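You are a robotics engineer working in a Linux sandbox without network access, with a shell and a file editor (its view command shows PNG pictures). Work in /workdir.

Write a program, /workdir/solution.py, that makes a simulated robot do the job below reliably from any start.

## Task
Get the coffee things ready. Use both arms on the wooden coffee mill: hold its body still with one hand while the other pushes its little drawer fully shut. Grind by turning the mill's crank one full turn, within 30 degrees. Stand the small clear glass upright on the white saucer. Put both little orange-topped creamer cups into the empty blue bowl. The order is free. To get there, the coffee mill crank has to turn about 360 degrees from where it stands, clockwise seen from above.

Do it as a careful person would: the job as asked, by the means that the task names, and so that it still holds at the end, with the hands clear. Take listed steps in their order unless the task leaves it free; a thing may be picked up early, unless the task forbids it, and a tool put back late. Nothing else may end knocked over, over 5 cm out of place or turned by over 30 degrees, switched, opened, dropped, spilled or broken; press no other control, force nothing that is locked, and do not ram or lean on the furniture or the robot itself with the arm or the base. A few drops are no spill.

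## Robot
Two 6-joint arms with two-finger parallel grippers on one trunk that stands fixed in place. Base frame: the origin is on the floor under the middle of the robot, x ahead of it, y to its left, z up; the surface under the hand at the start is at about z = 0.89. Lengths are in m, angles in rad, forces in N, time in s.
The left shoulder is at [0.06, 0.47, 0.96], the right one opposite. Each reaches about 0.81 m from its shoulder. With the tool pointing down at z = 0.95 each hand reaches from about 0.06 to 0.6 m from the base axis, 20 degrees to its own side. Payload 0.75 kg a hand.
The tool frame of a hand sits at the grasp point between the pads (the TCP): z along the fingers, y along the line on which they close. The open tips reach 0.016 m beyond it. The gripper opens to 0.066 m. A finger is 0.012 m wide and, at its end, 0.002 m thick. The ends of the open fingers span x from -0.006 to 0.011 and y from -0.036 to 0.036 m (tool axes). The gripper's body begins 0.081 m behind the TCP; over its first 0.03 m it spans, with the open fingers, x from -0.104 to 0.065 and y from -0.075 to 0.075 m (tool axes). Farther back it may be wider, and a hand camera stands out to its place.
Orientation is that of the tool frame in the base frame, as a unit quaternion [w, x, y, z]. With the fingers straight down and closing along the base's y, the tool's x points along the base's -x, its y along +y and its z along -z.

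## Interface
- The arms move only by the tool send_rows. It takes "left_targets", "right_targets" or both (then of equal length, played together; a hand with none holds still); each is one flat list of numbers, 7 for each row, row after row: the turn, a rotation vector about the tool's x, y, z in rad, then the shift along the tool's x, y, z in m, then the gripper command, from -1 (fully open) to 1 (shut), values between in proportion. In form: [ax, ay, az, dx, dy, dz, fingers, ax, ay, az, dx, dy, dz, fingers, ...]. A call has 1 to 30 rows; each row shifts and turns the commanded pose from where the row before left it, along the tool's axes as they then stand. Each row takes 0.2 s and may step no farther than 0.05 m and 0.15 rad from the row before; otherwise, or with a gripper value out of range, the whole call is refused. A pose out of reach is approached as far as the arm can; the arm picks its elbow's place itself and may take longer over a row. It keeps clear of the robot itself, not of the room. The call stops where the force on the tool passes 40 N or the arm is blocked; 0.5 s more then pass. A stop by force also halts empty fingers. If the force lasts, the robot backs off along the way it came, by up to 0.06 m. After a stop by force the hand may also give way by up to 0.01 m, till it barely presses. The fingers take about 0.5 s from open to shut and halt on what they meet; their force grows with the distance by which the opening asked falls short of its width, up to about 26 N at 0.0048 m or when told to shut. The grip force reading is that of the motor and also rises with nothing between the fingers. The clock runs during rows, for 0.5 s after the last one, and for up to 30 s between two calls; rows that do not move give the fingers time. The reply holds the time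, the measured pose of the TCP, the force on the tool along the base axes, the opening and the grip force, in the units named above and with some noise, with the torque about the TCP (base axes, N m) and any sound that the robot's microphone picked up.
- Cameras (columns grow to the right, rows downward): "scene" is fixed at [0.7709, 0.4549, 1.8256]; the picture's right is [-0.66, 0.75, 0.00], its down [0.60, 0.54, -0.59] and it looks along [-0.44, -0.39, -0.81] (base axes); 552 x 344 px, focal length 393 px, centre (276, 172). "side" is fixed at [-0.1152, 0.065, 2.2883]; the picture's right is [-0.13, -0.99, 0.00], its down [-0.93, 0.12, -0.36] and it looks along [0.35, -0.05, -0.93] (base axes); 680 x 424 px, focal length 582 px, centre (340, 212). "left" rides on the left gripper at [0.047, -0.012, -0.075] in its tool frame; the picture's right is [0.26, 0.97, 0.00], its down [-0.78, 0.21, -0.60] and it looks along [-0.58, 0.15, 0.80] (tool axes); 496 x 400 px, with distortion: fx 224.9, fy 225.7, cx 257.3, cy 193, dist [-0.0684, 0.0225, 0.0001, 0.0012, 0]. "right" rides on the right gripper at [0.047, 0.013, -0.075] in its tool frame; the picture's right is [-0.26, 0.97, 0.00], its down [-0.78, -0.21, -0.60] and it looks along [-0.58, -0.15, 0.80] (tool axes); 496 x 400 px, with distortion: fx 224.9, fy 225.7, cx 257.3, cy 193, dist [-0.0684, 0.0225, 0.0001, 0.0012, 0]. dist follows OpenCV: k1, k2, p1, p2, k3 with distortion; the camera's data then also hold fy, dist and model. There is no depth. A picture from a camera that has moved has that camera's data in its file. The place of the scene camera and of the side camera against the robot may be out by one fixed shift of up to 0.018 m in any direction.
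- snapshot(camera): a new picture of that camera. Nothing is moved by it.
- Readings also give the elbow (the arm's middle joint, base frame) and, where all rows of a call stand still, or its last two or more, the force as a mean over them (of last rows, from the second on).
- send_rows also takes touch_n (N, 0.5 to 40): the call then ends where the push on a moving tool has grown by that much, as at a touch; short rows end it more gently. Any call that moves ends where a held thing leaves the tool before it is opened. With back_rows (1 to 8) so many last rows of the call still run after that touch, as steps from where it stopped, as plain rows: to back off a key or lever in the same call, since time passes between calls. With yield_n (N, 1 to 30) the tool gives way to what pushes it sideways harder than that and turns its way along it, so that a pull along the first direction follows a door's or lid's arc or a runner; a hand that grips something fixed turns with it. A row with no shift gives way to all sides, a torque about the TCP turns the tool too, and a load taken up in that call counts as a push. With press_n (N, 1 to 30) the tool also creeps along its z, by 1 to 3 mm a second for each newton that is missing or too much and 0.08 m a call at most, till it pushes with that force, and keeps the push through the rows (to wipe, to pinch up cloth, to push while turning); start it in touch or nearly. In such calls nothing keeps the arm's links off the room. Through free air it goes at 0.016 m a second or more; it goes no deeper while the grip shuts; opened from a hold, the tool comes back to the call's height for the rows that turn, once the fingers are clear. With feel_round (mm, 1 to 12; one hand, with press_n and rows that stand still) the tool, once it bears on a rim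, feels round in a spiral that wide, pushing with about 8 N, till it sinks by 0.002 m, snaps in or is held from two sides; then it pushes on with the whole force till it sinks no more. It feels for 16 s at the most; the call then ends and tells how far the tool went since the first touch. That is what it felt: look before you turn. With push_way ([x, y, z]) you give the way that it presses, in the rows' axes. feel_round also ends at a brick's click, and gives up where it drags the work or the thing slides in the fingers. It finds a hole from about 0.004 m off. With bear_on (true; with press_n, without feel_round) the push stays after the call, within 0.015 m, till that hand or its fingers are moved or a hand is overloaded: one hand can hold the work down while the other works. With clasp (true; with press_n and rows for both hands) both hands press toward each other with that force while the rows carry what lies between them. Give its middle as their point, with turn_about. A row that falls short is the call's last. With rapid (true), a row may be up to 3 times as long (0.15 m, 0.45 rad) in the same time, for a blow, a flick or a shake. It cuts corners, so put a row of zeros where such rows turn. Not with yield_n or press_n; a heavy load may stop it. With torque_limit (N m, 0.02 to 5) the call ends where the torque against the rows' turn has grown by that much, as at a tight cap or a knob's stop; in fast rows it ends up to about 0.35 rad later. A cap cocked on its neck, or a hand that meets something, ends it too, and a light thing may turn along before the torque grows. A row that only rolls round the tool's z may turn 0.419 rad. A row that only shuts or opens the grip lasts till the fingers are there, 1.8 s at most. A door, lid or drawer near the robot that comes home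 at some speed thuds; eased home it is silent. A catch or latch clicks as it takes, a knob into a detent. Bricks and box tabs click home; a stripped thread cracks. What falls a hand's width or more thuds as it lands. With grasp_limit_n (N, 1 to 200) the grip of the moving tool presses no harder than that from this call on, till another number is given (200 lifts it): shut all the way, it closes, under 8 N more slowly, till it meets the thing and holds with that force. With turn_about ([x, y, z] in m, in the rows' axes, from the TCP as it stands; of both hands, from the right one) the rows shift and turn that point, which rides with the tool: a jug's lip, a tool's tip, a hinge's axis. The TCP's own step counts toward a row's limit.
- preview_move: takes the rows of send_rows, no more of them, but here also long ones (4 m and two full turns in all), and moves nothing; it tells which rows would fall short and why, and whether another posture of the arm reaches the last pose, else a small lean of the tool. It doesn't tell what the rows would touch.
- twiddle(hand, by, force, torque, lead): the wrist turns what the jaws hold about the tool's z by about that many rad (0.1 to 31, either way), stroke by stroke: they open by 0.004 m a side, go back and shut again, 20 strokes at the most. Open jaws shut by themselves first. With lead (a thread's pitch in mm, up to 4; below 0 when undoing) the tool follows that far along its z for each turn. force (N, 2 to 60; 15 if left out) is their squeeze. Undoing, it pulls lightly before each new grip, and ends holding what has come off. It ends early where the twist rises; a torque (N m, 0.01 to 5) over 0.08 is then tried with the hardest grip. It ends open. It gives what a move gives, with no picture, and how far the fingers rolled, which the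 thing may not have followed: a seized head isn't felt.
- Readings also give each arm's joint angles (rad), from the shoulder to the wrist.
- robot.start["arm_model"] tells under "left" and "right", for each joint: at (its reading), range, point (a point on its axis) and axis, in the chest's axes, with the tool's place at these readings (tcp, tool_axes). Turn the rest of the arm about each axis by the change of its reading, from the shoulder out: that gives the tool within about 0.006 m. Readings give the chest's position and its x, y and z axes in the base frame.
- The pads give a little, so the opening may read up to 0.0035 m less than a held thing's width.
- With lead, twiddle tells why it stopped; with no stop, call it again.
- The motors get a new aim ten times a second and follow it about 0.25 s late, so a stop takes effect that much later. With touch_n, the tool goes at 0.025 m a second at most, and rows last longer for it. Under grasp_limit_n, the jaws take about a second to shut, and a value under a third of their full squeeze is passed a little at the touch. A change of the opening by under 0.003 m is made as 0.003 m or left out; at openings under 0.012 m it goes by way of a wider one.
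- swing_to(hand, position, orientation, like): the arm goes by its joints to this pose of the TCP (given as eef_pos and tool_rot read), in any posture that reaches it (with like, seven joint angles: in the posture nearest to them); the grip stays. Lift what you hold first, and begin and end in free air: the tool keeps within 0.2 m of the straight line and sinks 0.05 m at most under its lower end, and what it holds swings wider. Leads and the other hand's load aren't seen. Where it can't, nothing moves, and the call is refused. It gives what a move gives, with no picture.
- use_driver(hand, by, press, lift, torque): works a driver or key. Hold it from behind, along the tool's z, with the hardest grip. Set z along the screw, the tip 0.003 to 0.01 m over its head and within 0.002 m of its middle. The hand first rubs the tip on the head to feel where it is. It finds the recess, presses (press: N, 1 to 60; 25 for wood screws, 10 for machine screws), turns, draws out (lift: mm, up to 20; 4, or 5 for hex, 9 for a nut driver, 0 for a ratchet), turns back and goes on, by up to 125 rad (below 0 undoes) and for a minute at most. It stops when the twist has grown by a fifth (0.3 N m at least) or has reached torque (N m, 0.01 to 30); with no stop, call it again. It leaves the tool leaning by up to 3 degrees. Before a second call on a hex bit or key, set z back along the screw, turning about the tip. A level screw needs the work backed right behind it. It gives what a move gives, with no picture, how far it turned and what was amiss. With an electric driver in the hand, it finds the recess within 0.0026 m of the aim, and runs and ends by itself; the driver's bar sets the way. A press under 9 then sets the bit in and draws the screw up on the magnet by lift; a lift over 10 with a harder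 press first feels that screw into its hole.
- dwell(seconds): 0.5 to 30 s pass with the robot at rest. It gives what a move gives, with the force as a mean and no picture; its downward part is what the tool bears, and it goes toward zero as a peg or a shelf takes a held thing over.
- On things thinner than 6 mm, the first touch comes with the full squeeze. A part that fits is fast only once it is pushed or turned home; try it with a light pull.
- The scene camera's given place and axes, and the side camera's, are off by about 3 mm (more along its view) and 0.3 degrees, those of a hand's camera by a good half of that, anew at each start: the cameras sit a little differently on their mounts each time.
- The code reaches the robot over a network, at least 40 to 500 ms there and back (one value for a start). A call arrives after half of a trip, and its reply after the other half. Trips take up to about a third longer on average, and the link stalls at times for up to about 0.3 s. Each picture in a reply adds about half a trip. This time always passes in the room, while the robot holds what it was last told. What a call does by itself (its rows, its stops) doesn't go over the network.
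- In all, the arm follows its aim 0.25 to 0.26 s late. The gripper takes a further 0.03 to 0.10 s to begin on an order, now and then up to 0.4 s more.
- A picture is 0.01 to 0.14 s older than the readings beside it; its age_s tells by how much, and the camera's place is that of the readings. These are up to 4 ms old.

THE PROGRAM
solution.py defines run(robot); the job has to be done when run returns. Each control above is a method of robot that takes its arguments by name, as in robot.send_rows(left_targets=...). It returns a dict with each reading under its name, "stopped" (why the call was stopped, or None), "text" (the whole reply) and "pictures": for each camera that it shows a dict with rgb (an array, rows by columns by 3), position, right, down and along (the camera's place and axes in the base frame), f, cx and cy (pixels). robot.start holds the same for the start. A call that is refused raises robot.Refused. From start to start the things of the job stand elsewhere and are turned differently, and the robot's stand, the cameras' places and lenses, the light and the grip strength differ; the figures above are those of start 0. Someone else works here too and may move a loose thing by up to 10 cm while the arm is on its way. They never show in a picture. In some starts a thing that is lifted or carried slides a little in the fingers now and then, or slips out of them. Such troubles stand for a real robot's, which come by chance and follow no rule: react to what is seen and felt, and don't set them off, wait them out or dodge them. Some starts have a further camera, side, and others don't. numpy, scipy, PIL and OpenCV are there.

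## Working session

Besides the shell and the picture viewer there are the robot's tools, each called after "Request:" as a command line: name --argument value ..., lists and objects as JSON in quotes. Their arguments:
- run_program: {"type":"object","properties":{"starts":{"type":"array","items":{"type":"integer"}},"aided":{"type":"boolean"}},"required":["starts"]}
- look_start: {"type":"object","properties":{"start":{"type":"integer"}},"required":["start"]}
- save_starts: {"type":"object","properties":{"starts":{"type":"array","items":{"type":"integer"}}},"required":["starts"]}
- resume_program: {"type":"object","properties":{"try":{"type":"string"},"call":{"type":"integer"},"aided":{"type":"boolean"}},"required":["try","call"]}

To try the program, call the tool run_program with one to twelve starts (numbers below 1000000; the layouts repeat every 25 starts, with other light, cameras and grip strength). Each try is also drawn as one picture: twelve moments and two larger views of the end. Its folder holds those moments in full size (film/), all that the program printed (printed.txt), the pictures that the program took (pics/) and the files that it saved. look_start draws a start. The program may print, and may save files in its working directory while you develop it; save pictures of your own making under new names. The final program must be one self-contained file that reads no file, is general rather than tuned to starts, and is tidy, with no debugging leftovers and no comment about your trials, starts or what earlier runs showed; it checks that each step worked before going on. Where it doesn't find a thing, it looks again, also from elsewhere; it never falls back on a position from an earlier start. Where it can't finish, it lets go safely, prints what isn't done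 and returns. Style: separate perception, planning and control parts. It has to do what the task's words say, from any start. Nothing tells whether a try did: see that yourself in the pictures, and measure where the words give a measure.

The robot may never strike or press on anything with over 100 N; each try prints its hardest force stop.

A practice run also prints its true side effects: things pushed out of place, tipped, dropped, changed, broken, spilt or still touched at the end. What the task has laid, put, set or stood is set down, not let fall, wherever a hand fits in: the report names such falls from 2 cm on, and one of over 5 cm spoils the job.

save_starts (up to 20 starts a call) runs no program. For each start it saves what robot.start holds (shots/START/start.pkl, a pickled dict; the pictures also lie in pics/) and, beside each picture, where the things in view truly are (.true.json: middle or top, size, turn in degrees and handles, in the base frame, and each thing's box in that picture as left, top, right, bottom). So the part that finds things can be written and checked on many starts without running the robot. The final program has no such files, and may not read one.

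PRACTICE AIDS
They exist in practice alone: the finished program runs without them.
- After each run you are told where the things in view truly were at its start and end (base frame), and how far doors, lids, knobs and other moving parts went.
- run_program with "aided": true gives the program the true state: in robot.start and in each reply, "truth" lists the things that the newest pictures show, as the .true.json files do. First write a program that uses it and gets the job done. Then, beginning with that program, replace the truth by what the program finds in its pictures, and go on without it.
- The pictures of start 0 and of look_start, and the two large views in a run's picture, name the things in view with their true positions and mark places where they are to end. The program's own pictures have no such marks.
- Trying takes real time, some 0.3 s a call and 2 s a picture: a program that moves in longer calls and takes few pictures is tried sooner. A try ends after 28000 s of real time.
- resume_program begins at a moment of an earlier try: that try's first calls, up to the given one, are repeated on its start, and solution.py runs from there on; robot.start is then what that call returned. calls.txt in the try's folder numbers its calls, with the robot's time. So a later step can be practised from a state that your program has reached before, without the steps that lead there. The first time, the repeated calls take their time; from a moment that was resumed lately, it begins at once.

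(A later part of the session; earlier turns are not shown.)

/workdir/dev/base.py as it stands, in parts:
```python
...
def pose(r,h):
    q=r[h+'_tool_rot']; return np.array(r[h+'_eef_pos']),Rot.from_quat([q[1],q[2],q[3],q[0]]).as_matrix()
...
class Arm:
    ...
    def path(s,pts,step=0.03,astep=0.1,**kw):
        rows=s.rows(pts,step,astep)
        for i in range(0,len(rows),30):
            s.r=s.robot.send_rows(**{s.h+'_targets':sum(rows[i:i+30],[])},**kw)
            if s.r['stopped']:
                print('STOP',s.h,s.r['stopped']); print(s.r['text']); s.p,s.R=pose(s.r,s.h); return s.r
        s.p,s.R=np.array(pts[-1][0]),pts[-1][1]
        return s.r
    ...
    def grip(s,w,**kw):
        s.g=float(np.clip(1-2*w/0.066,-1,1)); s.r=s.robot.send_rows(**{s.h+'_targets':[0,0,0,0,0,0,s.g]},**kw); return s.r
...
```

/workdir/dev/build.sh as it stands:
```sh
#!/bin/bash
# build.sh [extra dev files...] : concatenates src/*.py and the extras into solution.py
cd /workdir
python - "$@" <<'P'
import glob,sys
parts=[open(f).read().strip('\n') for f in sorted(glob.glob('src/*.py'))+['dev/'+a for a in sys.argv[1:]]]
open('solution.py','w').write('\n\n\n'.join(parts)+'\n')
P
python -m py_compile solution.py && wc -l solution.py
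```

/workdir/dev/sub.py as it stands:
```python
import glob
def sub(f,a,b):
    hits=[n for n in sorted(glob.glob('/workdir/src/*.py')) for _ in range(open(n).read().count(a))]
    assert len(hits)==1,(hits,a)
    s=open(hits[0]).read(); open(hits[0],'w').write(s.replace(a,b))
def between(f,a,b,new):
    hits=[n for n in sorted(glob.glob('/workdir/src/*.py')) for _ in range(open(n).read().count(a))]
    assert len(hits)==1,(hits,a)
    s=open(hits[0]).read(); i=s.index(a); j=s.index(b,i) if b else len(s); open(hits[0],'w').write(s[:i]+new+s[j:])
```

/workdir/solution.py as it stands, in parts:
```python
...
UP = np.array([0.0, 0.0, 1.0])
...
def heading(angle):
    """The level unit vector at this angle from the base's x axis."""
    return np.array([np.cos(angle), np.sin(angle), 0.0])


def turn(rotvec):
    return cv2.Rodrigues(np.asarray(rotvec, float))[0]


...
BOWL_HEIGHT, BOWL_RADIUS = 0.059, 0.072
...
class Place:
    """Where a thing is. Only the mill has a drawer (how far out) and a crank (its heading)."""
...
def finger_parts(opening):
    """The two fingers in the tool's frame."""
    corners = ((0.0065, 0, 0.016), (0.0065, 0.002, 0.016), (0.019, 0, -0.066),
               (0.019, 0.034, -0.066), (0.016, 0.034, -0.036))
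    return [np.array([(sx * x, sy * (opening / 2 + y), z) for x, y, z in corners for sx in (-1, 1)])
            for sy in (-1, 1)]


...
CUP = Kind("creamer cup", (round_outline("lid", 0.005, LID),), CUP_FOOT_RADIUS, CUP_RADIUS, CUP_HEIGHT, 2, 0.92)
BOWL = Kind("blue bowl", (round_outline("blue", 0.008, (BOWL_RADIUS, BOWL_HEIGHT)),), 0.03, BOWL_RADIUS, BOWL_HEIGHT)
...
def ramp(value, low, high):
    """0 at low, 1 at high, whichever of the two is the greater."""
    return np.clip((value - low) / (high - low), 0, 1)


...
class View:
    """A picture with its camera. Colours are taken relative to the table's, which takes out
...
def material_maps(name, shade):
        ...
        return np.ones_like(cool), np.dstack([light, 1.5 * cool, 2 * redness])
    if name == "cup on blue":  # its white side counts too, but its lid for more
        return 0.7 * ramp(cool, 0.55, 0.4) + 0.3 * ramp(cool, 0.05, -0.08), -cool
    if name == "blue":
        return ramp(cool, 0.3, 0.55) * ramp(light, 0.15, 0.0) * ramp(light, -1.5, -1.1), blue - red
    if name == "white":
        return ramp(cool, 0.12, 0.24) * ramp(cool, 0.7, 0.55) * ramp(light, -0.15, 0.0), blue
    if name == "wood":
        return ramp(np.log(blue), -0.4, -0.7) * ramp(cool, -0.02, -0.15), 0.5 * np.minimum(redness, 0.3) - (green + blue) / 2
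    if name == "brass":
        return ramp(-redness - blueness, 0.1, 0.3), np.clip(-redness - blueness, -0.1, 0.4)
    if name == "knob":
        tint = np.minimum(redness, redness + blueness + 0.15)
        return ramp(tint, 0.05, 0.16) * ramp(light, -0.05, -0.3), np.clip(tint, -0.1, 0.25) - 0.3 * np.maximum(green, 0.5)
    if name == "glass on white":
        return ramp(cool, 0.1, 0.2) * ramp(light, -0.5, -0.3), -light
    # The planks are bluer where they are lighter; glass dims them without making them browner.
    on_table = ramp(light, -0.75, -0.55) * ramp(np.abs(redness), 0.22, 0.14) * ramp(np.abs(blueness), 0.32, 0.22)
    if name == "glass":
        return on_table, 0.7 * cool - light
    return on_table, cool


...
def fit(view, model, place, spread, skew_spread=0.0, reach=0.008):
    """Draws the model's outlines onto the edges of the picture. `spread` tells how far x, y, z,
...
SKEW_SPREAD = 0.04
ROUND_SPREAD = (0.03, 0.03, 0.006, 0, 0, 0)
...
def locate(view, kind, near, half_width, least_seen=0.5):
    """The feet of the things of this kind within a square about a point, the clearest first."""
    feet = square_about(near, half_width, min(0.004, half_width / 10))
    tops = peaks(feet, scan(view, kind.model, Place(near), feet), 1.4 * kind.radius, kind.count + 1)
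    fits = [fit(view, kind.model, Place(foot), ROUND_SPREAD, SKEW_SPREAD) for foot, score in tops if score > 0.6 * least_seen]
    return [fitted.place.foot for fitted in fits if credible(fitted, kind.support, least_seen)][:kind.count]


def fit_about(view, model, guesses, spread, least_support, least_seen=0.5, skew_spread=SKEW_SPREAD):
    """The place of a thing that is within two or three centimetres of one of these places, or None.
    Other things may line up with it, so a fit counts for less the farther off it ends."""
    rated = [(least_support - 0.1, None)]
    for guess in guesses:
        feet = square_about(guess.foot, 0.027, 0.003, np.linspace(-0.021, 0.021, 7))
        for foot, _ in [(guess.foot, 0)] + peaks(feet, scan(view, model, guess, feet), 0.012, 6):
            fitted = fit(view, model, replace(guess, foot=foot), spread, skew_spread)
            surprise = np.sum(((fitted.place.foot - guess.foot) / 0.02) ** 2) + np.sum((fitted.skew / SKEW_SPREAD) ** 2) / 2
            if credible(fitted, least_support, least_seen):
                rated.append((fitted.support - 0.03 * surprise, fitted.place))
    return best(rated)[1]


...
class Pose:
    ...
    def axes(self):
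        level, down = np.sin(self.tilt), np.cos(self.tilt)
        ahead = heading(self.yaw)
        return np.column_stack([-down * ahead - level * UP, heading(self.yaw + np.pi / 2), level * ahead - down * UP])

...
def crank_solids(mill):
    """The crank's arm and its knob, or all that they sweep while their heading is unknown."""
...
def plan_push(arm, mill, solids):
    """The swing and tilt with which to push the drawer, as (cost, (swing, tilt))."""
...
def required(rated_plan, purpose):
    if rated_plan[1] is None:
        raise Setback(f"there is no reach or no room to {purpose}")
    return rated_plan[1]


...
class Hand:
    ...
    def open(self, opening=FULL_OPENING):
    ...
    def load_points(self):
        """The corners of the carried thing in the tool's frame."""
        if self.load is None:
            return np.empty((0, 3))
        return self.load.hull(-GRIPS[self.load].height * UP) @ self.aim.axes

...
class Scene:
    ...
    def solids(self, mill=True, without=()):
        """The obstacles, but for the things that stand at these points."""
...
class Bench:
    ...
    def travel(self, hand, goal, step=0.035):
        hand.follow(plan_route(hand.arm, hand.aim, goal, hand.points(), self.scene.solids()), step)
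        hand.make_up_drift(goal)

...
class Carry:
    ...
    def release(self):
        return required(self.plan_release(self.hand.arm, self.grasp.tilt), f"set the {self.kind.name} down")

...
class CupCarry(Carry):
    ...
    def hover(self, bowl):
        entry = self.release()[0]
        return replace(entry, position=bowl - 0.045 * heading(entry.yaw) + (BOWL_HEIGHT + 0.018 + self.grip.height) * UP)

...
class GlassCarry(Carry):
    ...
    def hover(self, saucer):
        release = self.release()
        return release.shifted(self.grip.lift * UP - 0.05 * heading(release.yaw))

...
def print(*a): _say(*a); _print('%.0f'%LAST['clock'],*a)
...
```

```bash
cd /workdir && cat src/g_moves.py src/h_control.py
```

```text
# ======================================================================================
# Planning: carrying the cups and the glass
# ======================================================================================

@dataclass(frozen=True)
class Grip:
    """How a thing is taken: the height of the TCP over its foot, the best tilt, how steeply the
    hand comes in, the force, the openings that show that the thing is held, and how high it is
    carried, which leaves it room to slide in the fingers."""
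    height: float
    tilt: float
    descent: float
    force: float
    openings: tuple
    lift: float

    @staticmethod
    def above(pose):
        """Where the hand waits, higher than the thing, before it comes in."""
        return pose.shifted(0.07 * UP - 0.05 * heading(pose.yaw))

    def short_of(self, pose, distance):
        way = np.cos(self.descent) * heading(pose.yaw) - np.sin(self.descent) * UP
        return pose.shifted(-distance * way)


GRIPS = {CUP: Grip(0.034, np.radians(25), np.radians(55), 8, (0.036, 0.054), 0.03),
         GLASS: Grip(0.05, np.radians(45), np.radians(20), 22, (0.044, 0.062), 0.055)}
CUP_RELEASE_OPENING = 0.056


def plan_grip(arm, grip, foot, tilt, solids, bias=0.0):
    """The best pose with this tilt at which to take a thing or set it down, as (cost, pose)."""
    def rated(swing):
        pose = Pose(foot + grip.height * UP, arm.bearing(foot) + swing, tilt)
        passed = [pose, grip.short_of(pose, 0.055), grip.above(pose), pose.shifted(grip.lift * UP)]
        return 0.2 * (swing - 2 * bias) ** 2 + arm.cost(passed, FULL_OPENING, solids), pose

    return cheapest(map(rated, degrees(-90, 90, 15)))


def plan_cup_release(arm, bowl, others, tilt, solids):
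    """How to put down a cup that was taken with this tilt, as (cost, poses from the rim down). The
    first cup goes to the far side of the bowl's floor. The second enters between the rim and the
    first, and follows the wall as low as the fingers can go, which pushes the first aside."""
    solids = [Basin(bowl)] + solids

    def rated(swing, lean, lowest, bend, short):
        yaw = arm.bearing(bowl) + swing

        def foot_at(z):
            by_wall = bowl_width(z - CUP_FOOT_RADIUS * np.sin(lean)) - CUP_FOOT_RADIUS - 0.0025
            out = -min(by_wall, 0.038) if others else min(by_wall, 0.016 - short - 0.4 * (z - lowest))
            return bowl + out * heading(yaw + bend) + z * UP

        to_tcp = GRIPS[CUP].height * (np.cos(lean) * UP - np.sin(lean) * heading(yaw))
        poses = [Pose(foot_at(z) + to_tcp, yaw, tilt + lean) for z in np.linspace(BOWL_HEIGHT, lowest, 4)]
        squeezes = [max(0.052 - level_distance(foot_at(0.006 + CUP_HEIGHT), other), 0) for other in others]
        wish = 0.3 * swing ** 2 + 3 * lean ** 2 + 45 * lowest + 0.3 * min(bend ** 2, 1) + 3e4 * sum(np.square(squeezes)) + 150 * short
        return wish + arm.strain(poses[-1]), poses

    def cost(poses):
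        drawn_out = poses[-1].backed(0.004).shifted(0.015 * UP)
        return arm.cost([poses[0], poses[-1], drawn_out], CUP_RELEASE_OPENING, solids, 0.004)

    ways = (product(np.arange(0.022, 0.04, 0.003), degrees(-180, 160, 20), [0]) if others else
            product(np.arange(0.01, 0.03, 0.003), [0], (0, 0.005, 0.01, 0.02)))
    options = product(degrees(-30, 30, 15), degrees(0, 15, 5), ways)
    return cheapest_lazily([rated(swing, lean, *way) for swing, lean, way in options], cost)


def plan_carry(arm, kind, foot, plan_release, solids, bias=0.0):
    """The pose at which to take a thing so that it can be put where it belongs, as (cost, pose).
    `plan_release` gives (cost, pose) for a tilt."""
    grip = GRIPS[kind]
    options = []
    for tilt in degrees(15, 60, 7.5):
        cost, pose = plan_grip(arm, grip, foot, tilt, solids, bias)
        if pose:
            options.append((cost + (tilt - grip.tilt) ** 2, pose))
    return cheapest_lazily(options, lambda pose: plan_release(pose.tilt)[0])


# ======================================================================================
# Planning: the mill
# ======================================================================================

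HOLD_HEIGHT, HOLD_OPENING = 0.118, 0.036
PUSH_OPENING = 0.054
KNOB_OPENING, KNOB_SHORT = 0.052, 0.055


def plan_hold(arm, mill, solids, bias=0.0):
    """The pose that holds the mill's body by the post of its frame, as (cost, pose)."""
    def rated(swing, tilt):
        pose = Pose(mill.point(POST_X, 0, HOLD_HEIGHT), mill.yaw + swing, tilt)
        passed = [pose, pose.backed(0.03), pose.backed(0.07)]
        return 0.5 * (swing - bias) ** 2 + (tilt - np.radians(50)) ** 2 + arm.cost(passed, HOLD_OPENING, solids), pose

    return cheapest(rated(*option) for option in product(degrees(-60, 60, 7.5), degrees(35, 75, 5)))


def push_pose(mill, drawer, swing, tilt):
    """Fingertips on the front of the drawer, on both sides of its knob."""
    return Pose(mill.point(DRAWER_FRONT + drawer + 0.004, 0, 0.04), mill.yaw + np.pi + swing, tilt).backed(FINGERTIPS)


def plan_push(arm, mill, solids):
    """The swing and tilt with which to push the drawer, as (cost, (swing, tilt))."""
    def rated(swing, tilt):
        passed = [push_pose(mill, drawer, swing, tilt) for drawer in (-0.01, mill.drawer / 2, mill.drawer + 0.035)]
        return 2 * swing ** 2 + (tilt - np.radians(45)) ** 2 + arm.cost(passed, PUSH_OPENING, solids), (swing, tilt)

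    return cheapest(rated(*option) for option in product(degrees(-15, 15, 7.5), degrees(30, 65, 5)))


@dataclass(frozen=True)
class Stroke:
    """A part of the crank's turn: the hand takes the knob with this yaw and tilt, this far over
    its waist, and turns by `swing` while the crank turns clockwise by `sweep`."""
    yaw: float
    tilt: float
    rise: float
    sweep: float
    swing: float

    def at(self, mill, share):
        """The pose and the mill after this share of the stroke."""
        turned = replace(mill, crank=mill.crank - share * self.sweep)
        return Pose(turned.knob() + self.rise * UP, self.yaw - share * self.swing, self.tilt).backed(0.003), turned


def plan_stroke(arm, mill, remaining, solids):
    """The next stroke of the crank, as (cost, stroke). The knob rolls between the pads by as much
    as the hand doesn't turn with it, so the hand turns along where its reach allows."""
    solids = solids + mill_solids(mill)

    def rated(middle, tilt, rise, sweep, share):
        swing = share * sweep
        yaw = arm.bearing(replace(mill, crank=mill.crank - sweep / 2).knob()) + middle + swing / 2
        wish = 0.3 * middle ** 2 + 0.3 * tilt ** 2 + 30 * rise + 2 * (sweep - swing) ** 2 + 0.5 * remaining / sweep / 3
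        return wish, Stroke(yaw, tilt, rise, sweep, swing)

    def cost(stroke):
        moments = [stroke.at(mill, share) for share in (0, 0.5, 1)]
        stretch = max(arm.stretch(pose) for pose, _ in moments)
        return 1.5 * ramp(stretch, arm.longest - 0.035, arm.longest - 0.01) ** 2 + max(
            arm.cost([pose, pose.backed(KNOB_SHORT)], KNOB_OPENING, solids + crank_solids(turned)[:1])
            for pose, turned in moments)

    sweeps = {remaining / np.ceil(remaining / most) for most in np.radians([62, 46, 31])}
    options = product(degrees(-30, 30, 15), degrees(30, 80, 5), (0.002, 0.007), sweeps, (1, 0.6, 0.2))
    return cheapest_lazily([rated(*option) for option in options], cost)
# ======================================================================================
# Control: one hand
# ======================================================================================

class Setback(Exception):
    """A step went wrong in a way that calls for another look and another try."""


def required(rated_plan, purpose):
    if rated_plan[1] is None:
        raise Setback(f"there is no reach or no room to {purpose}")
    return rated_plan[1]


class Slack:
    """The soft shoulder and elbow stay behind their commands: by their load, and by their
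    friction against the way they last turned. This adds as much to each command."""

    def __init__(self, arm, pose):
        self.arm = arm
        self.angles = self._angles(pose)
        self.ways = np.zeros(2)

    def _angles(self, pose):
        """How far the upper arm is raised, and the forearm against it."""
        wrist = self.arm.to_wrist(pose)
        out = heading(np.arctan2(wrist[1], wrist[0]))
        upper, fore = (np.arctan2(link[2], link @ out) for link in (self.arm.elbow(pose), self.arm.forearm(pose)))
        return np.array([upper, fore - upper])

    def command(self, pose):
        """The position and axes to ask for, so that the hand comes to this pose next."""
        angles = self._angles(pose)
        self.ways = np.clip(self.ways + (angles - self.angles) / 0.002, -1, 1)
        self.angles = angles
        wrist = self.arm.to_wrist(pose)
        out = np.hypot(wrist[0], wrist[1])
        leads = np.radians([3.5 * out - 0.6, 0] + self.ways * [1.5 * out + 0.3, 0.5])
        axis = heading(np.arctan2(wrist[1], wrist[0]) - np.pi / 2)
        lever = pose.position - self.arm.shoulder
        shift = np.cross(axis, leads[0] * lever + leads[1] * (lever - self.arm.elbow(pose)))
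        return pose.position + shift, turn(axis * leads.sum()) @ pose.axes


class Hand:
    """Moves one hand and takes its pictures. `aim` is where it is meant to be, `pose` where it is,
    `load` the kind of thing that it carries, `partner` the other hand."""

    def __init__(self, robot, side):
        self.robot, self.side = robot, side
        self.arm = Arm(robot.start, side)
        self.fingers = -1.0
        self.load = None
        self.table = None
        self.partner = None
        self._read(robot.start)
        self._start_afresh()
        self.slack = Slack(self.arm, self.pose)
        self.usual_joints = self.joints

    def _read(self, reply):
        w, *vector = reply[f"{self.side}_tool_rot"]
        self.axes = Rotation.from_quat([*vector, w]).as_matrix()
        yaw = np.arctan2(-self.axes[0, 1], self.axes[1, 1])
        tilt = np.arctan2(self.axes[:, 2] @ heading(yaw), -self.axes[2, 2])
        self.pose = Pose(np.array(reply[f"{self.side}_eef_pos"]), yaw, tilt)
        self.opening = reply[f"{self.side}_gripper_width"]
        self.joints = [float(angle) for angle in reply[f"{self.side}_joint angles"]]

    def _start_afresh(self):
        self.aim, self._commanded = self.pose, (self.pose.position, self.axes)

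    def _call(self, control, **arguments):
        try:
            reply = control(**arguments)
        except self.robot.Refused as refusal:
            self._start_afresh()
            raise Setback(f"a move of the {self.side} hand was refused: {refusal}") from None
        self._read(reply)
        fell_short = "out of reach" in reply["text"] and "short by 0.0 m" not in reply["text"]
        if reply["stopped"] or fell_short:
            self._start_afresh()
        if reply["stopped"]:
            self.partner._read(reply)
            self.partner._start_afresh()
            raise Setback(f"the {self.side} hand was stopped: {reply['stopped']}")

    def _send(self, rows, **options):
        targets = [float(number) for row in rows for number in row]
        self._call(self.robot.send_rows, **{f"{self.side}_targets": targets}, **options)

    def _rows_to(self, position, axes):
        start, start_axes = self._commanded
        self._commanded = position, axes
        rotation = Rotation.from_matrix(start_axes.T @ axes).as_rotvec()
        count = int(max(np.linalg.norm(rotation) / 0.145, np.linalg.norm(position - start) / 0.049)) + 1
        return [[*rotation / count, *(position - start) @ start_axes @ turn(rotation * row / count) / count, self.fingers]
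                for row in range(count)]

    def follow(self, corners, step=0.035):
        """Goes through these poses, by this step in each row of 0.2 s. Near full stretch the
        joints' friction alone can read as a force stop; there the hand sets out again."""
        for repeats_left in range(5, -1, -1):
            path = [self.aim]
            for corner in corners:
                path += path[-1].steps_to(corner, step, min(4 * step, 0.12))
            path = path[1:]
            try:
                return self._play(path)
            except Setback:
                if self.dropped() or not repeats_left or self.arm.stretch(self.pose) < self.arm.longest - 0.05:
                    raise
            corners = path[np.argmin([np.linalg.norm(pose.position - self.pose.position) for pose in path]):]

    def _play(self, path):
        rows = []
        for pose in path:
            self.aim = self.arm.within_reach(pose)
            rows += self._rows_to(*self.slack.command(self.aim))
            if len(rows) > 26 or pose is path[-1]:
                self._send(rows)
                rows = []

    def wound_up(self):
        """Whether the wrist has passed through straight, which leaves its joints near their ends."""
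        return self.joints[5] < 0

    def unwind(self, goal):
        """Swings to a pose in free air, and into the arm's usual posture."""
        *vector, w = Rotation.from_matrix(goal.axes).as_quat().tolist()
        self._call(self.robot.swing_to, hand=self.side, position=goal.position.tolist(), orientation=[w, *vector],
                   like=self.usual_joints)
        self._start_afresh()

    def make_up_drift(self, goal):
        """In free air a hand rests far from its aim only if the robot has changed its command."""
        drift, twist = self.pose.position - self.aim.position, self.axes @ self.aim.axes.T
        if np.linalg.norm(drift) > 0.013 or Rotation.from_matrix(twist).magnitude() > 0.05:
            self._commanded = self._commanded[0] + drift, twist @ self._commanded[1]
            self.follow([goal])

    def glide(self, goal, step=0.008):
        """Goes on to the goal, making up for the lag that the hand has now."""
        lag = np.clip(self.aim.position - self.pose.position, -0.012, 0.012)
        self.follow([goal.shifted(lag)], step)

    def settle(self, goal, tolerance=0.002):
        for _ in range(3):
            if np.linalg.norm(goal.position - self.pose.position) < tolerance:
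                return
            self.glide(goal)

    def approach(self, line, last, first):
        """Moves along a line, which gives the pose for each distance short of its end: lines up
        at the first distance and goes on to the last."""
        self.settle(line(first))
        for distance in np.linspace(first, last, int((first - last) / 0.02) + 2)[1:]:
            self.glide(line(distance))

    def press(self, way, farthest, step=0.003):
        """Steps along a way until the hand is held back or pushed aside, or its load slides in the
        fingers. False if it met nothing."""
        lags, opening = [self.aim.position - self.pose.position], self.opening
        for _ in range(round(farthest / step)):
            try:
                self._play(self.aim.steps_to(self.aim.shifted(step * way), 0.4 * step, 1))
            except Setback:
                return True
            lags.append(self.aim.position - self.pose.position)
            if np.linalg.norm(lags[-1] - lags, axis=1).max() > 0.006 or self.opening < opening - 0.002:
                return True
        return False

    def shift(self, *shifts):
        """Moves by each shift in turn from where the hand is, so that it stops pressing first."""
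        here = replace(self.aim, position=self.pose.position)
        self.follow([here.shifted(total) for total in np.cumsum(shifts, axis=0)], 0.012)

    def open(self, opening=FULL_OPENING):
        fingers = float(np.clip(1 - 2 * opening / FULL_OPENING, -1, 1))
        self.load = None
        if fingers == self.fingers:
            return
        self.fingers = fingers
        try:
            self._send([[0] * 6 + [fingers]])
        except Setback:
            self._send([[0] * 6 + [fingers]])

    def let_go(self, opening):
        """Opens, and draws back along the fingers."""
        self.open(opening)
        self.shift(0.005 * UP, -0.06 * self.aim.axes[:, 2])

    def shut(self, force):
        self.fingers = 1.0
        self._send([[0] * 6 + [self.fingers]], grasp_limit_n=force)

    def dropped(self):
        """Whether the fingers have closed further than the thing they carried allows."""
        return self.load is not None and self.opening < GRIPS[self.load].openings[0]

    def load_points(self):
        """The corners of the carried thing in the tool's frame."""
        if self.load is None:
            return np.empty((0, 3))
        return self.load.hull(-GRIPS[self.load].height * UP) @ self.aim.axes

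    def points(self):
        return np.vstack([hand_points(round(self.opening, 2)), self.load_points()])

    def view(self):
        """A new picture, without the fingers and what can't be seen through between them."""
        picture = self.robot.snapshot(camera=self.side)["pictures"][self.side]
        hidden = finger_parts(self.opening) + [self.load_points()] * (self.load is CUP)
        view = View(picture, self.pose.position, [part @ self.axes.T + self.pose.position for part in hidden], self.table)
        self.table = view.table
        return view
```

```bash
cd /workdir && cat src/i_bench.py
```

```text
# ======================================================================================
# The job: what is known of the table, and looking for more
# ======================================================================================

HOLDERS = {CUP: BOWL, GLASS: SAUCER}


class Scene:
    """Where the things were last seen."""

    def __init__(self):
        self.mill = None
        self.feet = {kind: [] for kind in (BOWL, SAUCER, CUP, GLASS)}
        self.lifts = {CUP: 0, GLASS: 0}

    def note(self, kind, foot):
        """Notes a thing, in place of the nearest of its kind if all of them are known."""
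        self.forget(kind, foot, 0.03)
        others = sorted(self.feet[kind], key=lambda known: -level_distance(known, foot))
        self.feet[kind] = [foot] + others[:kind.count - 1]

    def complete(self):
        return self.mill is not None and all(len(feet) == kind.count for kind, feet in self.feet.items())

    def loose(self, kind):
        return [foot for foot in self.feet[kind] if not self.in_holder(kind, foot)]

    def forget(self, kind, point, radius):
        self.feet[kind] = [foot for foot in self.feet[kind] if level_distance(foot, point) > radius]

    def in_holder(self, kind, foot):
        """Whether a cup at this place is in the bowl, or a glass on the saucer."""
        holder = HOLDERS.get(kind)
        return any(level_distance(foot, middle) < holder.radius for middle in self.feet.get(holder, ()))

    def taken(self, kind):
        """The spots of the table where no further thing of this kind can stand, as (point, radius)."""
        return [(self.mill.foot, 0.06 + kind.radius)] + [
            (foot, 0.8 * (other.radius + kind.radius)) for other, feet in self.feet.items() for foot in feet]

    def solids(self, mill=True, without=()):
        """The obstacles, but for the things that stand at these points."""
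        solids = [TABLE] + [pillar(kind, foot) for kind, feet in self.feet.items() for foot in feet
                            if all(level_distance(foot, point) > 0.8 * kind.radius for point in without)]
        if mill and self.mill:
            solids += mill_solids(self.mill) + crank_solids(self.mill)
        return solids


class Bench:
    """The two hands and the scene that they work in. `bias` turns looks and grips a little to one
    side, so that a further try doesn't meet the same glare or the same hindrance."""

    def __init__(self, robot):
        self.robot = robot
        self.hands = left, right = Hand(robot, "left"), Hand(robot, "right")
        left.partner, right.partner = right, left
        self.scene = Scene()
        self.last_view = None
        self.bias = 0.0

    def nearer(self, point):
        return min(self.hands, key=lambda hand: level_distance(point, hand.arm.shoulder))

    def choose(self, plan):
        """The hand for which `plan(hand)` gives the cheapest (cost, plan), with that plan."""
        cost, choice = cheapest((cost, (hand, made)) for hand in self.hands for cost, made in [plan(hand)])
        if choice is None:
            raise Setback("neither hand has the reach and the room")
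        return choice

    def travel(self, hand, goal, step=0.035):
        hand.follow(plan_route(hand.arm, hand.aim, goal, hand.points(), self.scene.solids()), step)
        hand.make_up_drift(goal)

    def park(self, hand):
        home = Pose(hand.arm.shoulder + [0.24, 0, 0.2], 0.0, 0.1)
        if np.linalg.norm(hand.pose.position - home.position) > 0.05:
            self.travel(hand, home)
        if hand.wound_up():
            hand.unwind(home)

    def park_both(self):
        for hand in self.hands:
            self.park(hand)

    def look_at(self, point, distance, hand=None, sight=None, slant=0.6):
        """A picture of the point from the given hand, or from the one that has the best view."""
        def plan(one):
            toward = one.arm.bearing(point) + self.bias if sight is None else sight
            cost, pose = plan_look(one.arm, point, distance, self.scene.solids(), toward, slant)
            return cost + level_distance(point, one.arm.shoulder), pose

        hand, pose = (hand, required(plan(hand), "look")) if hand else self.choose(plan)
        self.park(hand.partner)
        if hand.wound_up():
            self.park(hand)
        self.travel(hand, pose)
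        hand.open()
        self.last_view = hand.view()
        return self.last_view

    def fixed_views(self):
        """Pictures from the fixed cameras, with the hands out of the way."""
        self.park_both()
        return [View(self.robot.snapshot(camera=name)["pictures"][name])
                for name in ("scene", "side") if name in self.robot.start["pictures"]]

    def surveys(self):
        """Ever more pictures of the whole table: first from the fixed cameras, then also from the
        hands, high up."""
        views = self.fixed_views()
        yield views
        for ahead, inward, tilt in ((0.24, 0.17, -0.1), (0.33, 0.3, 0.1)):
            for hand in self.hands:
                across = -np.sign(hand.arm.shoulder[1])
                self.travel(hand, Pose(hand.arm.shoulder + [ahead, across * inward, 0.25], 0.2 * across, tilt))
                views = views + [hand.view()]
                self.park(hand)
            yield views

    def guesses(self, views, kind, count):
        """The likeliest places of further things of a kind."""
        for view, part in product(views, outline_corners(MILL[0], self.scene.mill)):
            view.hide(part, 1)
        found = find_round(views, kind, count + 3, self.scene.taken(kind))
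        return [foot for foot, score in found if score > 0.2 and self.in_reach(foot)][:count]

    def survey(self):
        """Finds the mill and the rough places of the other things, as far as they aren't known."""
        for views in self.surveys():
            self.scene.mill = self.scene.mill or find_mill(views)
            if self.scene.mill:
                for kind, feet in self.scene.feet.items():
                    if len(feet) < kind.count:
                        feet += self.guesses(views, kind, kind.count - len(feet))
                return
        raise Setback("the coffee mill is not to be seen")

    def check(self, kind, point):
        """Looks closely about a point of the table, and notes the things of a kind that stand
        there. Gives the foot of the nearest, or None."""
        point = np.append(point[:2], TABLE_Z)
        view = self.look_at(point + kind.height / 2 * UP, 0.23)
        self.scene.forget(kind, point, 0.03)
        found = [foot for foot in locate(view, kind, point, 0.12) if not self.scene.in_holder(kind, foot)]
        found.sort(key=lambda foot: -level_distance(foot, point))
        for foot in found:
            self.scene.note(kind, foot)
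        return found[-1] if found else None

    def places_to_try(self, kind):
        yield from self.scene.loose(kind)
        tried = []
        for views in self.surveys():
            for point in self.guesses(views, kind, 3):
                if all(level_distance(point, other) > 0.05 for other in tried):
                    tried.append(point)
                    yield point

    def find(self, kind):
        """The foot of a thing that stands on the table. Looks where it was last seen, then
        wherever the pictures of the whole table suggest."""
        for point in self.places_to_try(kind):
            foot = self.check(kind, point)
            if foot is not None and level_distance(foot, point) > 0.04:
                foot = self.check(kind, foot)
            if foot is not None:
                return foot
        raise Setback(f"the {kind.name} is not to be seen")

    def in_reach(self, point):
        arm = self.nearer(point).arm
        return level_distance(point, arm.shoulder) < arm.longest + arm.hand

    def check_mill(self, hand=None):
        """Notes how the mill's body stands. With no hand given, looks across the drawer's way,
        and notes how far that is out as well."""
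        mill = self.scene.mill
        middle = mill.point(mill.drawer / 2, 0, 0.06)
        across = min((mill.yaw + 1.75, mill.yaw - 1.75), key=lambda sight: abs(wrap(sight)))
        drawers = [mill.drawer] if hand else np.arange(0, 0.076, 0.015)
        for distance, swing in ((0.3, 0), (0.36, 0.25), (0.36, -0.25)):
            sight = swing + self.bias / 2 + (hand.arm.bearing(middle) if hand else across)
            found = locate_mill(self.look_at(middle, distance, hand, sight=sight, slant=0.75), mill, drawers)
            if found:
                self.scene.mill = found
                return found
        raise Setback("the coffee mill is not where it was")

    def check_crank(self, hand):
        mill = self.scene.mill
        hub = mill.foot + KNOB_WAIST * UP
        for swing, slant in ((0, 1.1), (0.5, 1.2), (-0.5, 0.9)):
            found = locate_crank(self.look_at(hub, 0.27, hand, sight=hand.arm.bearing(hub) + swing, slant=slant), mill)
            if found:
                self.scene.mill = found
                return found
        raise Setback("the crank's knob is not to be seen")
```

```bash
cd /workdir && cat src/j_steps.py
```

```text
# ======================================================================================
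# The job: the cups and the glass
# ======================================================================================

class Carry:
    """Takes one thing from the table to its holder."""
    kind = close_up = None

    def __init__(self, bench):
        self.bench, self.scene = bench, bench.scene
        self.grip, self.holder = GRIPS[self.kind], HOLDERS[self.kind]
        self.hand = self.grasp = None

    def run(self):
        foot = self.bench.find(self.kind)
        self.hand, self.grasp = self.bench.choose(partial(self.plan, foot))
        self.bench.park(self.hand.partner)
        self.hand.open()
        self.bench.travel(self.hand, self.grip.above(self.grasp))
        self.scene.forget(self.kind, foot, 0.03)
        try:
            self.pick_up()
            self.bring()
            self.set_down()
        except Setback:
            self.give_up()
            raise

    def plan(self, foot, hand):
        """The pose at which this hand would take the thing, as (cost, pose). A hand counts as
        better if it can also fetch the other one of a pair, which then comes in from the same side."""
        def carry(one):
            return plan_carry(hand.arm, self.kind, one, partial(self.plan_release, hand.arm),
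                              self.scene.solids(without=[foot, one]), self.bench.bias)

        cost, pose = carry(foot)
        rest = [other for other in self.scene.loose(self.kind) if level_distance(other, foot) > self.kind.radius]
        return cost + sum(min(carry(other)[0], cost + 2) for other in rest), pose

    def pick_up(self):
        hand = self.hand
        self.aim_anew()
        hand.follow([self.grip.short_of(self.grasp, 0.05)], 0.012)
        self.aim_anew()
        hand.approach(partial(self.grip.short_of, self.grasp), 0, 0.05)
        hand.shut(self.grip.force)
        if not self.grip.openings[0] < hand.opening < self.grip.openings[1]:
            raise Setback(f"the fingers missed the {self.kind.name}")
        hand.load = self.kind
        self.scene.lifts[self.kind] += 1
        hand.shift(self.grip.lift * UP)

    def aim_anew(self):
        foot = self.grasp.position - self.grip.height * UP
        seen = locate_ahead(self.hand.view(), self.close_up, foot)
        if seen is None:
            raise Setback(f"the {self.kind.name} is no longer in front of the hand")
        self.grasp = replace(self.grasp, position=seen + self.grip.height * UP)

    def bring(self):
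        """Brings the thing to just short of the holder, and sees from there where that is."""
        for _ in range(3):
            known = self.scene.feet[self.holder][0]
            self.bench.travel(self.hand, self.hover(known), 0.02)
            seen = locate(self.hand.view(), self.holder, known, 0.12, least_seen=0.2)
            if not seen:
                break
            self.scene.note(self.holder, seen[0])
            if level_distance(seen[0], known) < 0.02:
                return
        raise Setback(f"the {self.holder.name} is not where it was")

    def release(self):
        return required(self.plan_release(self.hand.arm, self.grasp.tilt), f"set the {self.kind.name} down")

    def lower(self, pose):
        """Comes down toward a pose till the thing stands, which is sooner if it has slid. False if it met nothing."""
        self.hand.follow([pose.shifted(self.grip.lift * UP), pose.shifted(0.7 * self.grip.lift * UP)], 0.012)
        self.hand.glide(pose.shifted(0.5 * self.grip.lift * UP))
        return self.hand.press(-UP, 0.5 * self.grip.lift + 0.021)

    def give_up(self):
        """Puts the thing back if it is still held, and gets clear."""
        hand = self.hand
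        self.scene.note(self.kind, self.grasp.position - self.grip.height * UP)
        if hand.load and not hand.dropped():
            clear = TABLE_Z + self.holder.height + self.grip.height + 0.035
            hand.shift(max(clear - hand.pose.position[2], 0) * UP)
            self.bench.travel(hand, self.grasp.shifted(self.grip.lift * UP), 0.02)
            self.lower(self.grasp)
        hand.open()
        hand.shift(self.grip.short_of(hand.aim, 0.04).position - hand.aim.position, 0.06 * UP)


class CupCarry(Carry):
    kind, close_up = CUP, CUP_FROM_LOW_DOWN

    def __init__(self, bench, inside):
        super().__init__(bench)
        self.offsets = [foot - self.scene.feet[BOWL][0] for foot in inside]

    def plan_release(self, arm, tilt):
        bowl = self.scene.feet[BOWL][0]
        inside = [bowl + offset for offset in self.offsets]
        return plan_cup_release(arm, bowl, inside, tilt, self.scene.solids(without=[bowl] + inside))

    def hover(self, bowl):
        entry = self.release()[0]
        return replace(entry, position=bowl - 0.045 * heading(entry.yaw) + (BOWL_HEIGHT + 0.018 + self.grip.height) * UP)

    def set_down(self):
        hand, poses = self.hand, self.release()
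        hand.follow([poses[0].shifted((hand.aim.position[2] - poses[0].position[2]) * UP)], 0.012)
        for pose in poses:
            hand.glide(pose)
        hand.open(CUP_RELEASE_OPENING)
        hand.shift(0.05 * UP, -0.03 * hand.aim.axes[:, 2])


class GlassCarry(Carry):
    kind, close_up = GLASS, GLASS

    def plan_release(self, arm, tilt):
        saucer = self.scene.feet[SAUCER][0]
        return plan_grip(arm, self.grip, saucer + SAUCER_FLOOR * UP, tilt, self.scene.solids(without=[saucer]))

    def hover(self, saucer):
        release = self.release()
        return release.shifted(self.grip.lift * UP - 0.05 * heading(release.yaw))

    def set_down(self):
        hand, release = self.hand, self.release()
        if not self.lower(release):
            raise Setback("the glass met no saucer")
        hand.open()
        self.scene.note(GLASS, release.position - self.grip.height * UP)
        hand.shift(self.grip.short_of(hand.aim, 0.06).position - hand.aim.position, 0.04 * UP)


def cups_in_bowl(bench):
    """Looks into the bowl, and gives the feet of the cups in it."""
    scene = bench.scene
    bowl = bench.find(BOWL)
    most = min(scene.lifts[CUP], CUP.count)
    if not most:
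        return []
    _, offsets = best(locate_in_bowl(view, bowl, most) for view in [bench.last_view] + bench.fixed_views())
    inside = [bowl + offset for offset in offsets]
    scene.feet[CUP] = (inside + scene.loose(CUP))[:CUP.count]
    return inside


def put_cups_in_bowl(bench):
    for carries_left in range(CUP.count, -1, -1):
        inside = cups_in_bowl(bench)
        if len(inside) == CUP.count:
            return
        if carries_left:
            CupCarry(bench, inside).run()
    raise Setback("a creamer cup has not stayed in the bowl")


def glass_is_on_saucer(bench):
    saucer = bench.find(SAUCER)
    bench.scene.forget(GLASS, saucer, SAUCER_RADIUS)
    found = locate(bench.last_view, GLASS_ON_SAUCER, saucer + SAUCER_FLOOR * UP, 0.025, least_seen=0.3)
    for foot in found:
        bench.scene.note(GLASS, foot)
    return bool(found)


def stand_glass_on_saucer(bench):
    if not glass_is_on_saucer(bench):
        GlassCarry(bench).run()
        if not glass_is_on_saucer(bench):
            raise Setback("the glass doesn't stand on the saucer")


# ======================================================================================
# The job: the mill
# ======================================================================================

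DRAWER_SHUT = 0.003
FULL_TURN, TURN_SLACK = 2 * np.pi, np.radians(10)


def shut_drawer(bench):
    if bench.check_mill().drawer < DRAWER_SHUT:
        return
    pusher = bench.nearer(bench.scene.mill.point(0.3, 0, 0))
    holder = pusher.partner
    hold = come_to_post(bench, holder)
    try:
        holder.approach(hold.backed, 0, 0.07)
        holder.press(-UP, 0.03)
        holder.shut(20)
        if not POST_RADIUS < holder.opening < 4 * POST_RADIUS:
            raise Setback("the fingers missed the post of the mill")
        push_drawer(bench, pusher)
    finally:
        holder.let_go(HOLD_OPENING)
    if bench.check_mill().drawer > DRAWER_SHUT:
        raise Setback("the drawer is still open")


def mill_in_front(bench, hand, model):
    """The mill as this hand sees it from close by."""
    found = locate_mill_ahead(hand.view(), model, bench.scene.mill)
    if found is None:
        raise Setback("the coffee mill is no longer in front of the hand")
    return found


def come_to_post(bench, hand):
    """Brings the hand before the post of the mill's frame, and gives the pose that holds it."""
    bench.check_mill(hand)
    hold = required(plan_hold(hand.arm, bench.check_crank(hand), bench.scene.solids(), bench.bias), "hold the mill")
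    hand.open(HOLD_OPENING)
    bench.travel(hand, hold.backed(0.07))
    return replace(hold, position=mill_in_front(bench, hand, MILL_FROM_BEHIND).point(POST_X, 0, HOLD_HEIGHT))


def push_drawer(bench, hand):
    scene = bench.scene
    way = required(plan_push(hand.arm, scene.mill, scene.solids(mill=False) + crank_solids(scene.mill)), "push the drawer")
    before = scene.mill.drawer + 0.045
    hand.open(PUSH_OPENING)
    bench.travel(hand, push_pose(scene.mill, before, *way))
    mill = mill_in_front(bench, hand, MILL_FROM_FRONT)
    try:
        hand.approach(lambda out: push_pose(mill, out, *way), 0.012, before)
        hand.press(-heading(mill.yaw), 0.045)
        scene.mill = replace(scene.mill, drawer=0.0)
    finally:
        hand.shift(0.05 * heading(mill.yaw))


class Grinding:
    """Turns the crank stroke by stroke, and keeps count of how far it has gone."""

    def __init__(self):
        self.first = None  # the crank's first angle against the mill's body
        self.turned = 0.0

    @property
    def remaining(self):
        return FULL_TURN - self.turned

    def count(self, bench, mill):
        angle = mill.crank - mill.yaw
        self.first = angle if self.first is None else self.first
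        self.turned += wrap(self.first - angle - self.turned)
        bench.scene.mill = mill

    def __call__(self, bench):
        hand = bench.nearer(bench.scene.mill.foot)
        for slack in TURN_SLACK * np.array([1.4, 1.4, 2]):
            bench.check_mill(hand)
            self.count(bench, bench.check_crank(hand))
            if self.remaining < slack:
                return
            hand = self.go_round(bench, hand)
        raise Setback("the crank doesn't come round")

    def go_round(self, bench, last):
        """Makes strokes till the turn is full, and gives the hand that made the last one."""
        def plan(hand):
            cost, stroke = plan_stroke(hand.arm, bench.scene.mill, self.remaining, bench.scene.solids(mill=False))
            return cost + 0.4 * (hand is not last), stroke

        for _ in range(14):
            if self.remaining < TURN_SLACK:
                break
            hand, stroke = bench.choose(plan)
            if hand is not last:
                bench.check_mill(hand)
            self.make_stroke(bench, hand, stroke)
            last = hand
        return last

    def see_knob(self, bench, hand):
        """Counts up to where the knob is now. Gives the mill, shifted to carry it just there."""
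        scene = bench.scene
        knob = locate_knob(hand.view(), scene.mill)
        if knob is None:
            raise Setback("the crank's knob is not in front of the hand")
        self.count(bench, with_knob(scene.mill, knob))
        return replace(scene.mill, foot=scene.mill.foot + knob - scene.mill.knob())

    def make_stroke(self, bench, hand, stroke):
        hand.open(KNOB_OPENING)
        bench.travel(hand, stroke.at(bench.scene.mill, 0)[0].backed(KNOB_SHORT))
        mill = self.see_knob(bench, hand)
        if self.remaining < TURN_SLACK:
            return
        try:
            hand.approach(stroke.at(mill, 0)[0].backed, 0.02, KNOB_SHORT)
            mill = self.see_knob(bench, hand)
            hand.approach(stroke.at(mill, 0)[0].backed, 0, 0.016)
            hand.shut(12)
            if not 0.016 < hand.opening < 0.032:
                raise Setback("the fingers missed the crank's knob")
            shares = np.linspace(0, min(self.remaining / stroke.sweep, 1), 9)[1:]
            self.lead_knob(hand, [stroke.at(mill, share)[0] for share in shares])
            self.count(bench, replace(bench.scene.mill, crank=with_knob(mill, hand.pose.position).crank))
        finally:
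            hand.let_go(KNOB_OPENING)
        self.see_knob(bench, hand)

    @staticmethod
    def lead_knob(hand, poses):
        """If the knob slips out on the way, the stroke is merely a shorter one."""
        lag = hand.aim.position - hand.pose.position
        try:
            hand.follow([pose.shifted(lag) for pose in poses], 0.012)
        except Setback as setback:
            print("A stroke ended early:", setback)


# ======================================================================================
# The job as a whole
# ======================================================================================

def attempt(bench, step):
    """Does a step, looking over the table anew after each setback. True if it is done."""
    for bench.bias in (0.0, 0.35, -0.35, 0.15, -0.15, 0.0):
        try:
            if not bench.scene.complete():
                bench.survey()
            step(bench)
            return True
        except Setback as setback:
            print("Setback:", setback)
    return False


def run(robot):
    bench = Bench(robot)
    steps = {"the creamer cups are not in the bowl": put_cups_in_bowl,
             "the glass is not to be seen": lambda bench: bench.find(GLASS),
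             "the mill's drawer is not shut": shut_drawer,
             "the crank has not gone round": Grinding(),
             "the glass is not on the saucer": stand_glass_on_saucer,
             "the hands are not back at rest": Bench.park_both}
    for complaint, step in steps.items():
        if not attempt(bench, step):
            print("Not done:", complaint)
```

```bash
cd /workdir && dev/build.sh && python - <<'P'
import ast,re,collections
src=open('solution.py').read()
tree=ast.parse(src)
names=collections.Counter(re.findall(r'[A-Za-z_][A-Za-z_0-9]*',src))
defs=set()
for n in ast.walk(tree):
    if isinstance(n,(ast.FunctionDef,ast.ClassDef)): defs.add(n.name)
    if isinstance(n,ast.Name) and isinstance(n.ctx,ast.Store): defs.add(n.id)
    if isinstance(n,ast.Attribute) and isinstance(n.ctx,ast.Store): defs.add(n.attr)
    if isinstance(n,ast.alias): defs.add(n.asname or n.name)
    if isinstance(n,ast.arg): defs.add(n.arg)
print('once:',[d for d in defs if names[d]<2])
for i,l in enumerate(src.split('\n'),1):
    if len(l)>120: print(i,len(l),l.strip()[:90])
# unused params / locals
for f in ast.walk(tree):
    if isinstance(f,ast.FunctionDef):
        loads={n.id for n in ast.walk(f) if isinstance(n,ast.Name) and isinstance(n.ctx,ast.Load)}
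        st={n.id for n in ast.walk(f) if isinstance(n,ast.Name) and isinstance(n.ctx,ast.Store)}|{a.arg for a in f.args.args}
        u=st-loads-{'_','self'}
        if u: print(f.name,u)
P
python -m pyflakes solution.py 2>&1 | head; grep -n -i "truth\|open(\"\|pickle\|debug\|TODO\|start [0-9]" solution.py
```

```text
1867 solution.py
once: ['__call__']
280 125 return ramp(np.log(blue), -0.4, -0.7) * ramp(cool, -0.02, -0.15), 0.5 * np.minimum(redness
285 122 return ramp(tint, 0.05, 0.16) * ramp(light, -0.05, -0.3), np.clip(tint, -0.1, 0.25) - 0.3 
578 126 fits = [fit(view, kind.model, Place(foot), ROUND_SPREAD, SKEW_SPREAD) for foot, score in t
590 124 surprise = np.sum(((fitted.place.foot - guess.foot) / 0.02) ** 2) + np.sum((fitted.skew / 
1003 134 wish = 0.3 * swing ** 2 + 3 * lean ** 2 + 45 * lowest + 0.3 * min(bend ** 2, 1) + 3e4 * su
1196 122 return [[*rotation / count, *(position - start) @ start_axes @ turn(rotation * row / count
1315 122 view = View(picture, self.pose.position, [part @ self.axes.T + self.pose.position for part
1629 121 return replace(entry, position=bowl - 0.045 * heading(entry.yaw) + (BOWL_HEIGHT + 0.018 + 
1745 123 way = required(plan_push(hand.arm, scene.mill, scene.solids(mill=False) + crank_solids(sce
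post_parts {'place'}
hover {'saucer'}
python3.13: No module named pyflakes
```

```bash
cd /workdir && cat > dev/e9.py <<'P'
import sys; sys.path.insert(0,'dev')
from sub import *
sub('x','''        return ramp(np.log(blue), -0.4, -0.7) * ramp(cool, -0.02, -0.15), 0.5 * np.minimum(redness, 0.3) - (green + blue) / 2
''','''        return (ramp(np.log(blue), -0.4, -0.7) * ramp(cool, -0.02, -0.15),
                0.5 * np.minimum(redness, 0.3) - (green + blue) / 2)
''')
sub('x','''        return ramp(tint, 0.05, 0.16) * ramp(light, -0.05, -0.3), np.clip(tint, -0.1, 0.25) - 0.3 * np.maximum(green, 0.5)
''','''        return (ramp(tint, 0.05, 0.16) * ramp(light, -0.05, -0.3),
                np.clip(tint, -0.1, 0.25) - 0.3 * np.maximum(green, 0.5))
''')
sub('x','''    fits = [fit(view, kind.model, Place(foot), ROUND_SPREAD, SKEW_SPREAD) for foot, score in tops if score > 0.6 * least_seen]
''','''    fits = [fit(view, kind.model, Place(foot), ROUND_SPREAD, SKEW_SPREAD)
            for foot, score in tops if score > 0.6 * least_seen]
''')
sub('x','''            surprise = np.sum(((fitted.place.foot - guess.foot) / 0.02) ** 2) + np.sum((fitted.skew / SKEW_SPREAD) ** 2) / 2
''','''            surprise = (np.sum(((fitted.place.foot - guess.foot) / 0.02) ** 2)
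                        + np.sum((fitted.skew / SKEW_SPREAD) ** 2) / 2)
''')
sub('x','''        wish = 0.3 * swing ** 2 + 3 * lean ** 2 + 45 * lowest + 0.3 * min(bend ** 2, 1) + 3e4 * sum(np.square(squeezes)) + 150 * short
''','''        wish = (0.3 * swing ** 2 + 3 * lean ** 2 + 45 * lowest + 0.3 * min(bend ** 2, 1)
                + 3e4 * sum(np.square(squeezes)) + 150 * short)
''')
sub('x','''        return [[*rotation / count, *(position - start) @ start_axes @ turn(rotation * row / count) / count, self.fingers]
                for row in range(count)]
''','''        shift = (position - start) @ start_axes / count
        return [[*rotation / count, *shift @ turn(rotation * row / count), self.fingers] for row in range(count)]
''')
sub('x','''        hidden = finger_parts(self.opening) + [self.load_points()] * (self.load is CUP)
        view = View(picture, self.pose.position, [part @ self.axes.T + self.pose.position for part in hidden], self.table)
''','''        parts = finger_parts(self.opening) + [self.load_points()] * (self.load is CUP)
        hidden = [part @ self.axes.T + self.pose.position for part in parts]
        view = View(picture, self.pose.position, hidden, self.table)
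''')
sub('x','''        return replace(entry, position=bowl - 0.045 * heading(entry.yaw) + (BOWL_HEIGHT + 0.018 + self.grip.height) * UP)
''','''        height = BOWL_HEIGHT + 0.018 + self.grip.height
        return replace(entry, position=bowl - 0.045 * heading(entry.yaw) + height * UP)
''')
sub('x','''    way = required(plan_push(hand.arm, scene.mill, scene.solids(mill=False) + crank_solids(scene.mill)), "push the drawer")
''','''    solids = scene.solids(mill=False) + crank_solids(scene.mill)
    way = required(plan_push(hand.arm, scene.mill, solids), "push the drawer")
''')
sub('x','''            self.bench.travel(self.hand, self.hover(known), 0.02)''','''            self.bench.travel(self.hand, self.hover(), 0.02)''')
sub('x','''    def hover(self, bowl):
        entry = self.release()[0]
''','''    def hover(self):
        bowl, entry = self.scene.feet[BOWL][0], self.release()[0]
''')
sub('x','''    def hover(self, saucer):''','''    def hover(self):''')
P
python dev/e9.py && dev/build.sh && awk 'length>120{print FNR": "length}' solution.py; cp solution.py dev/final_v1.py
```

```text
1875 solution.py
```

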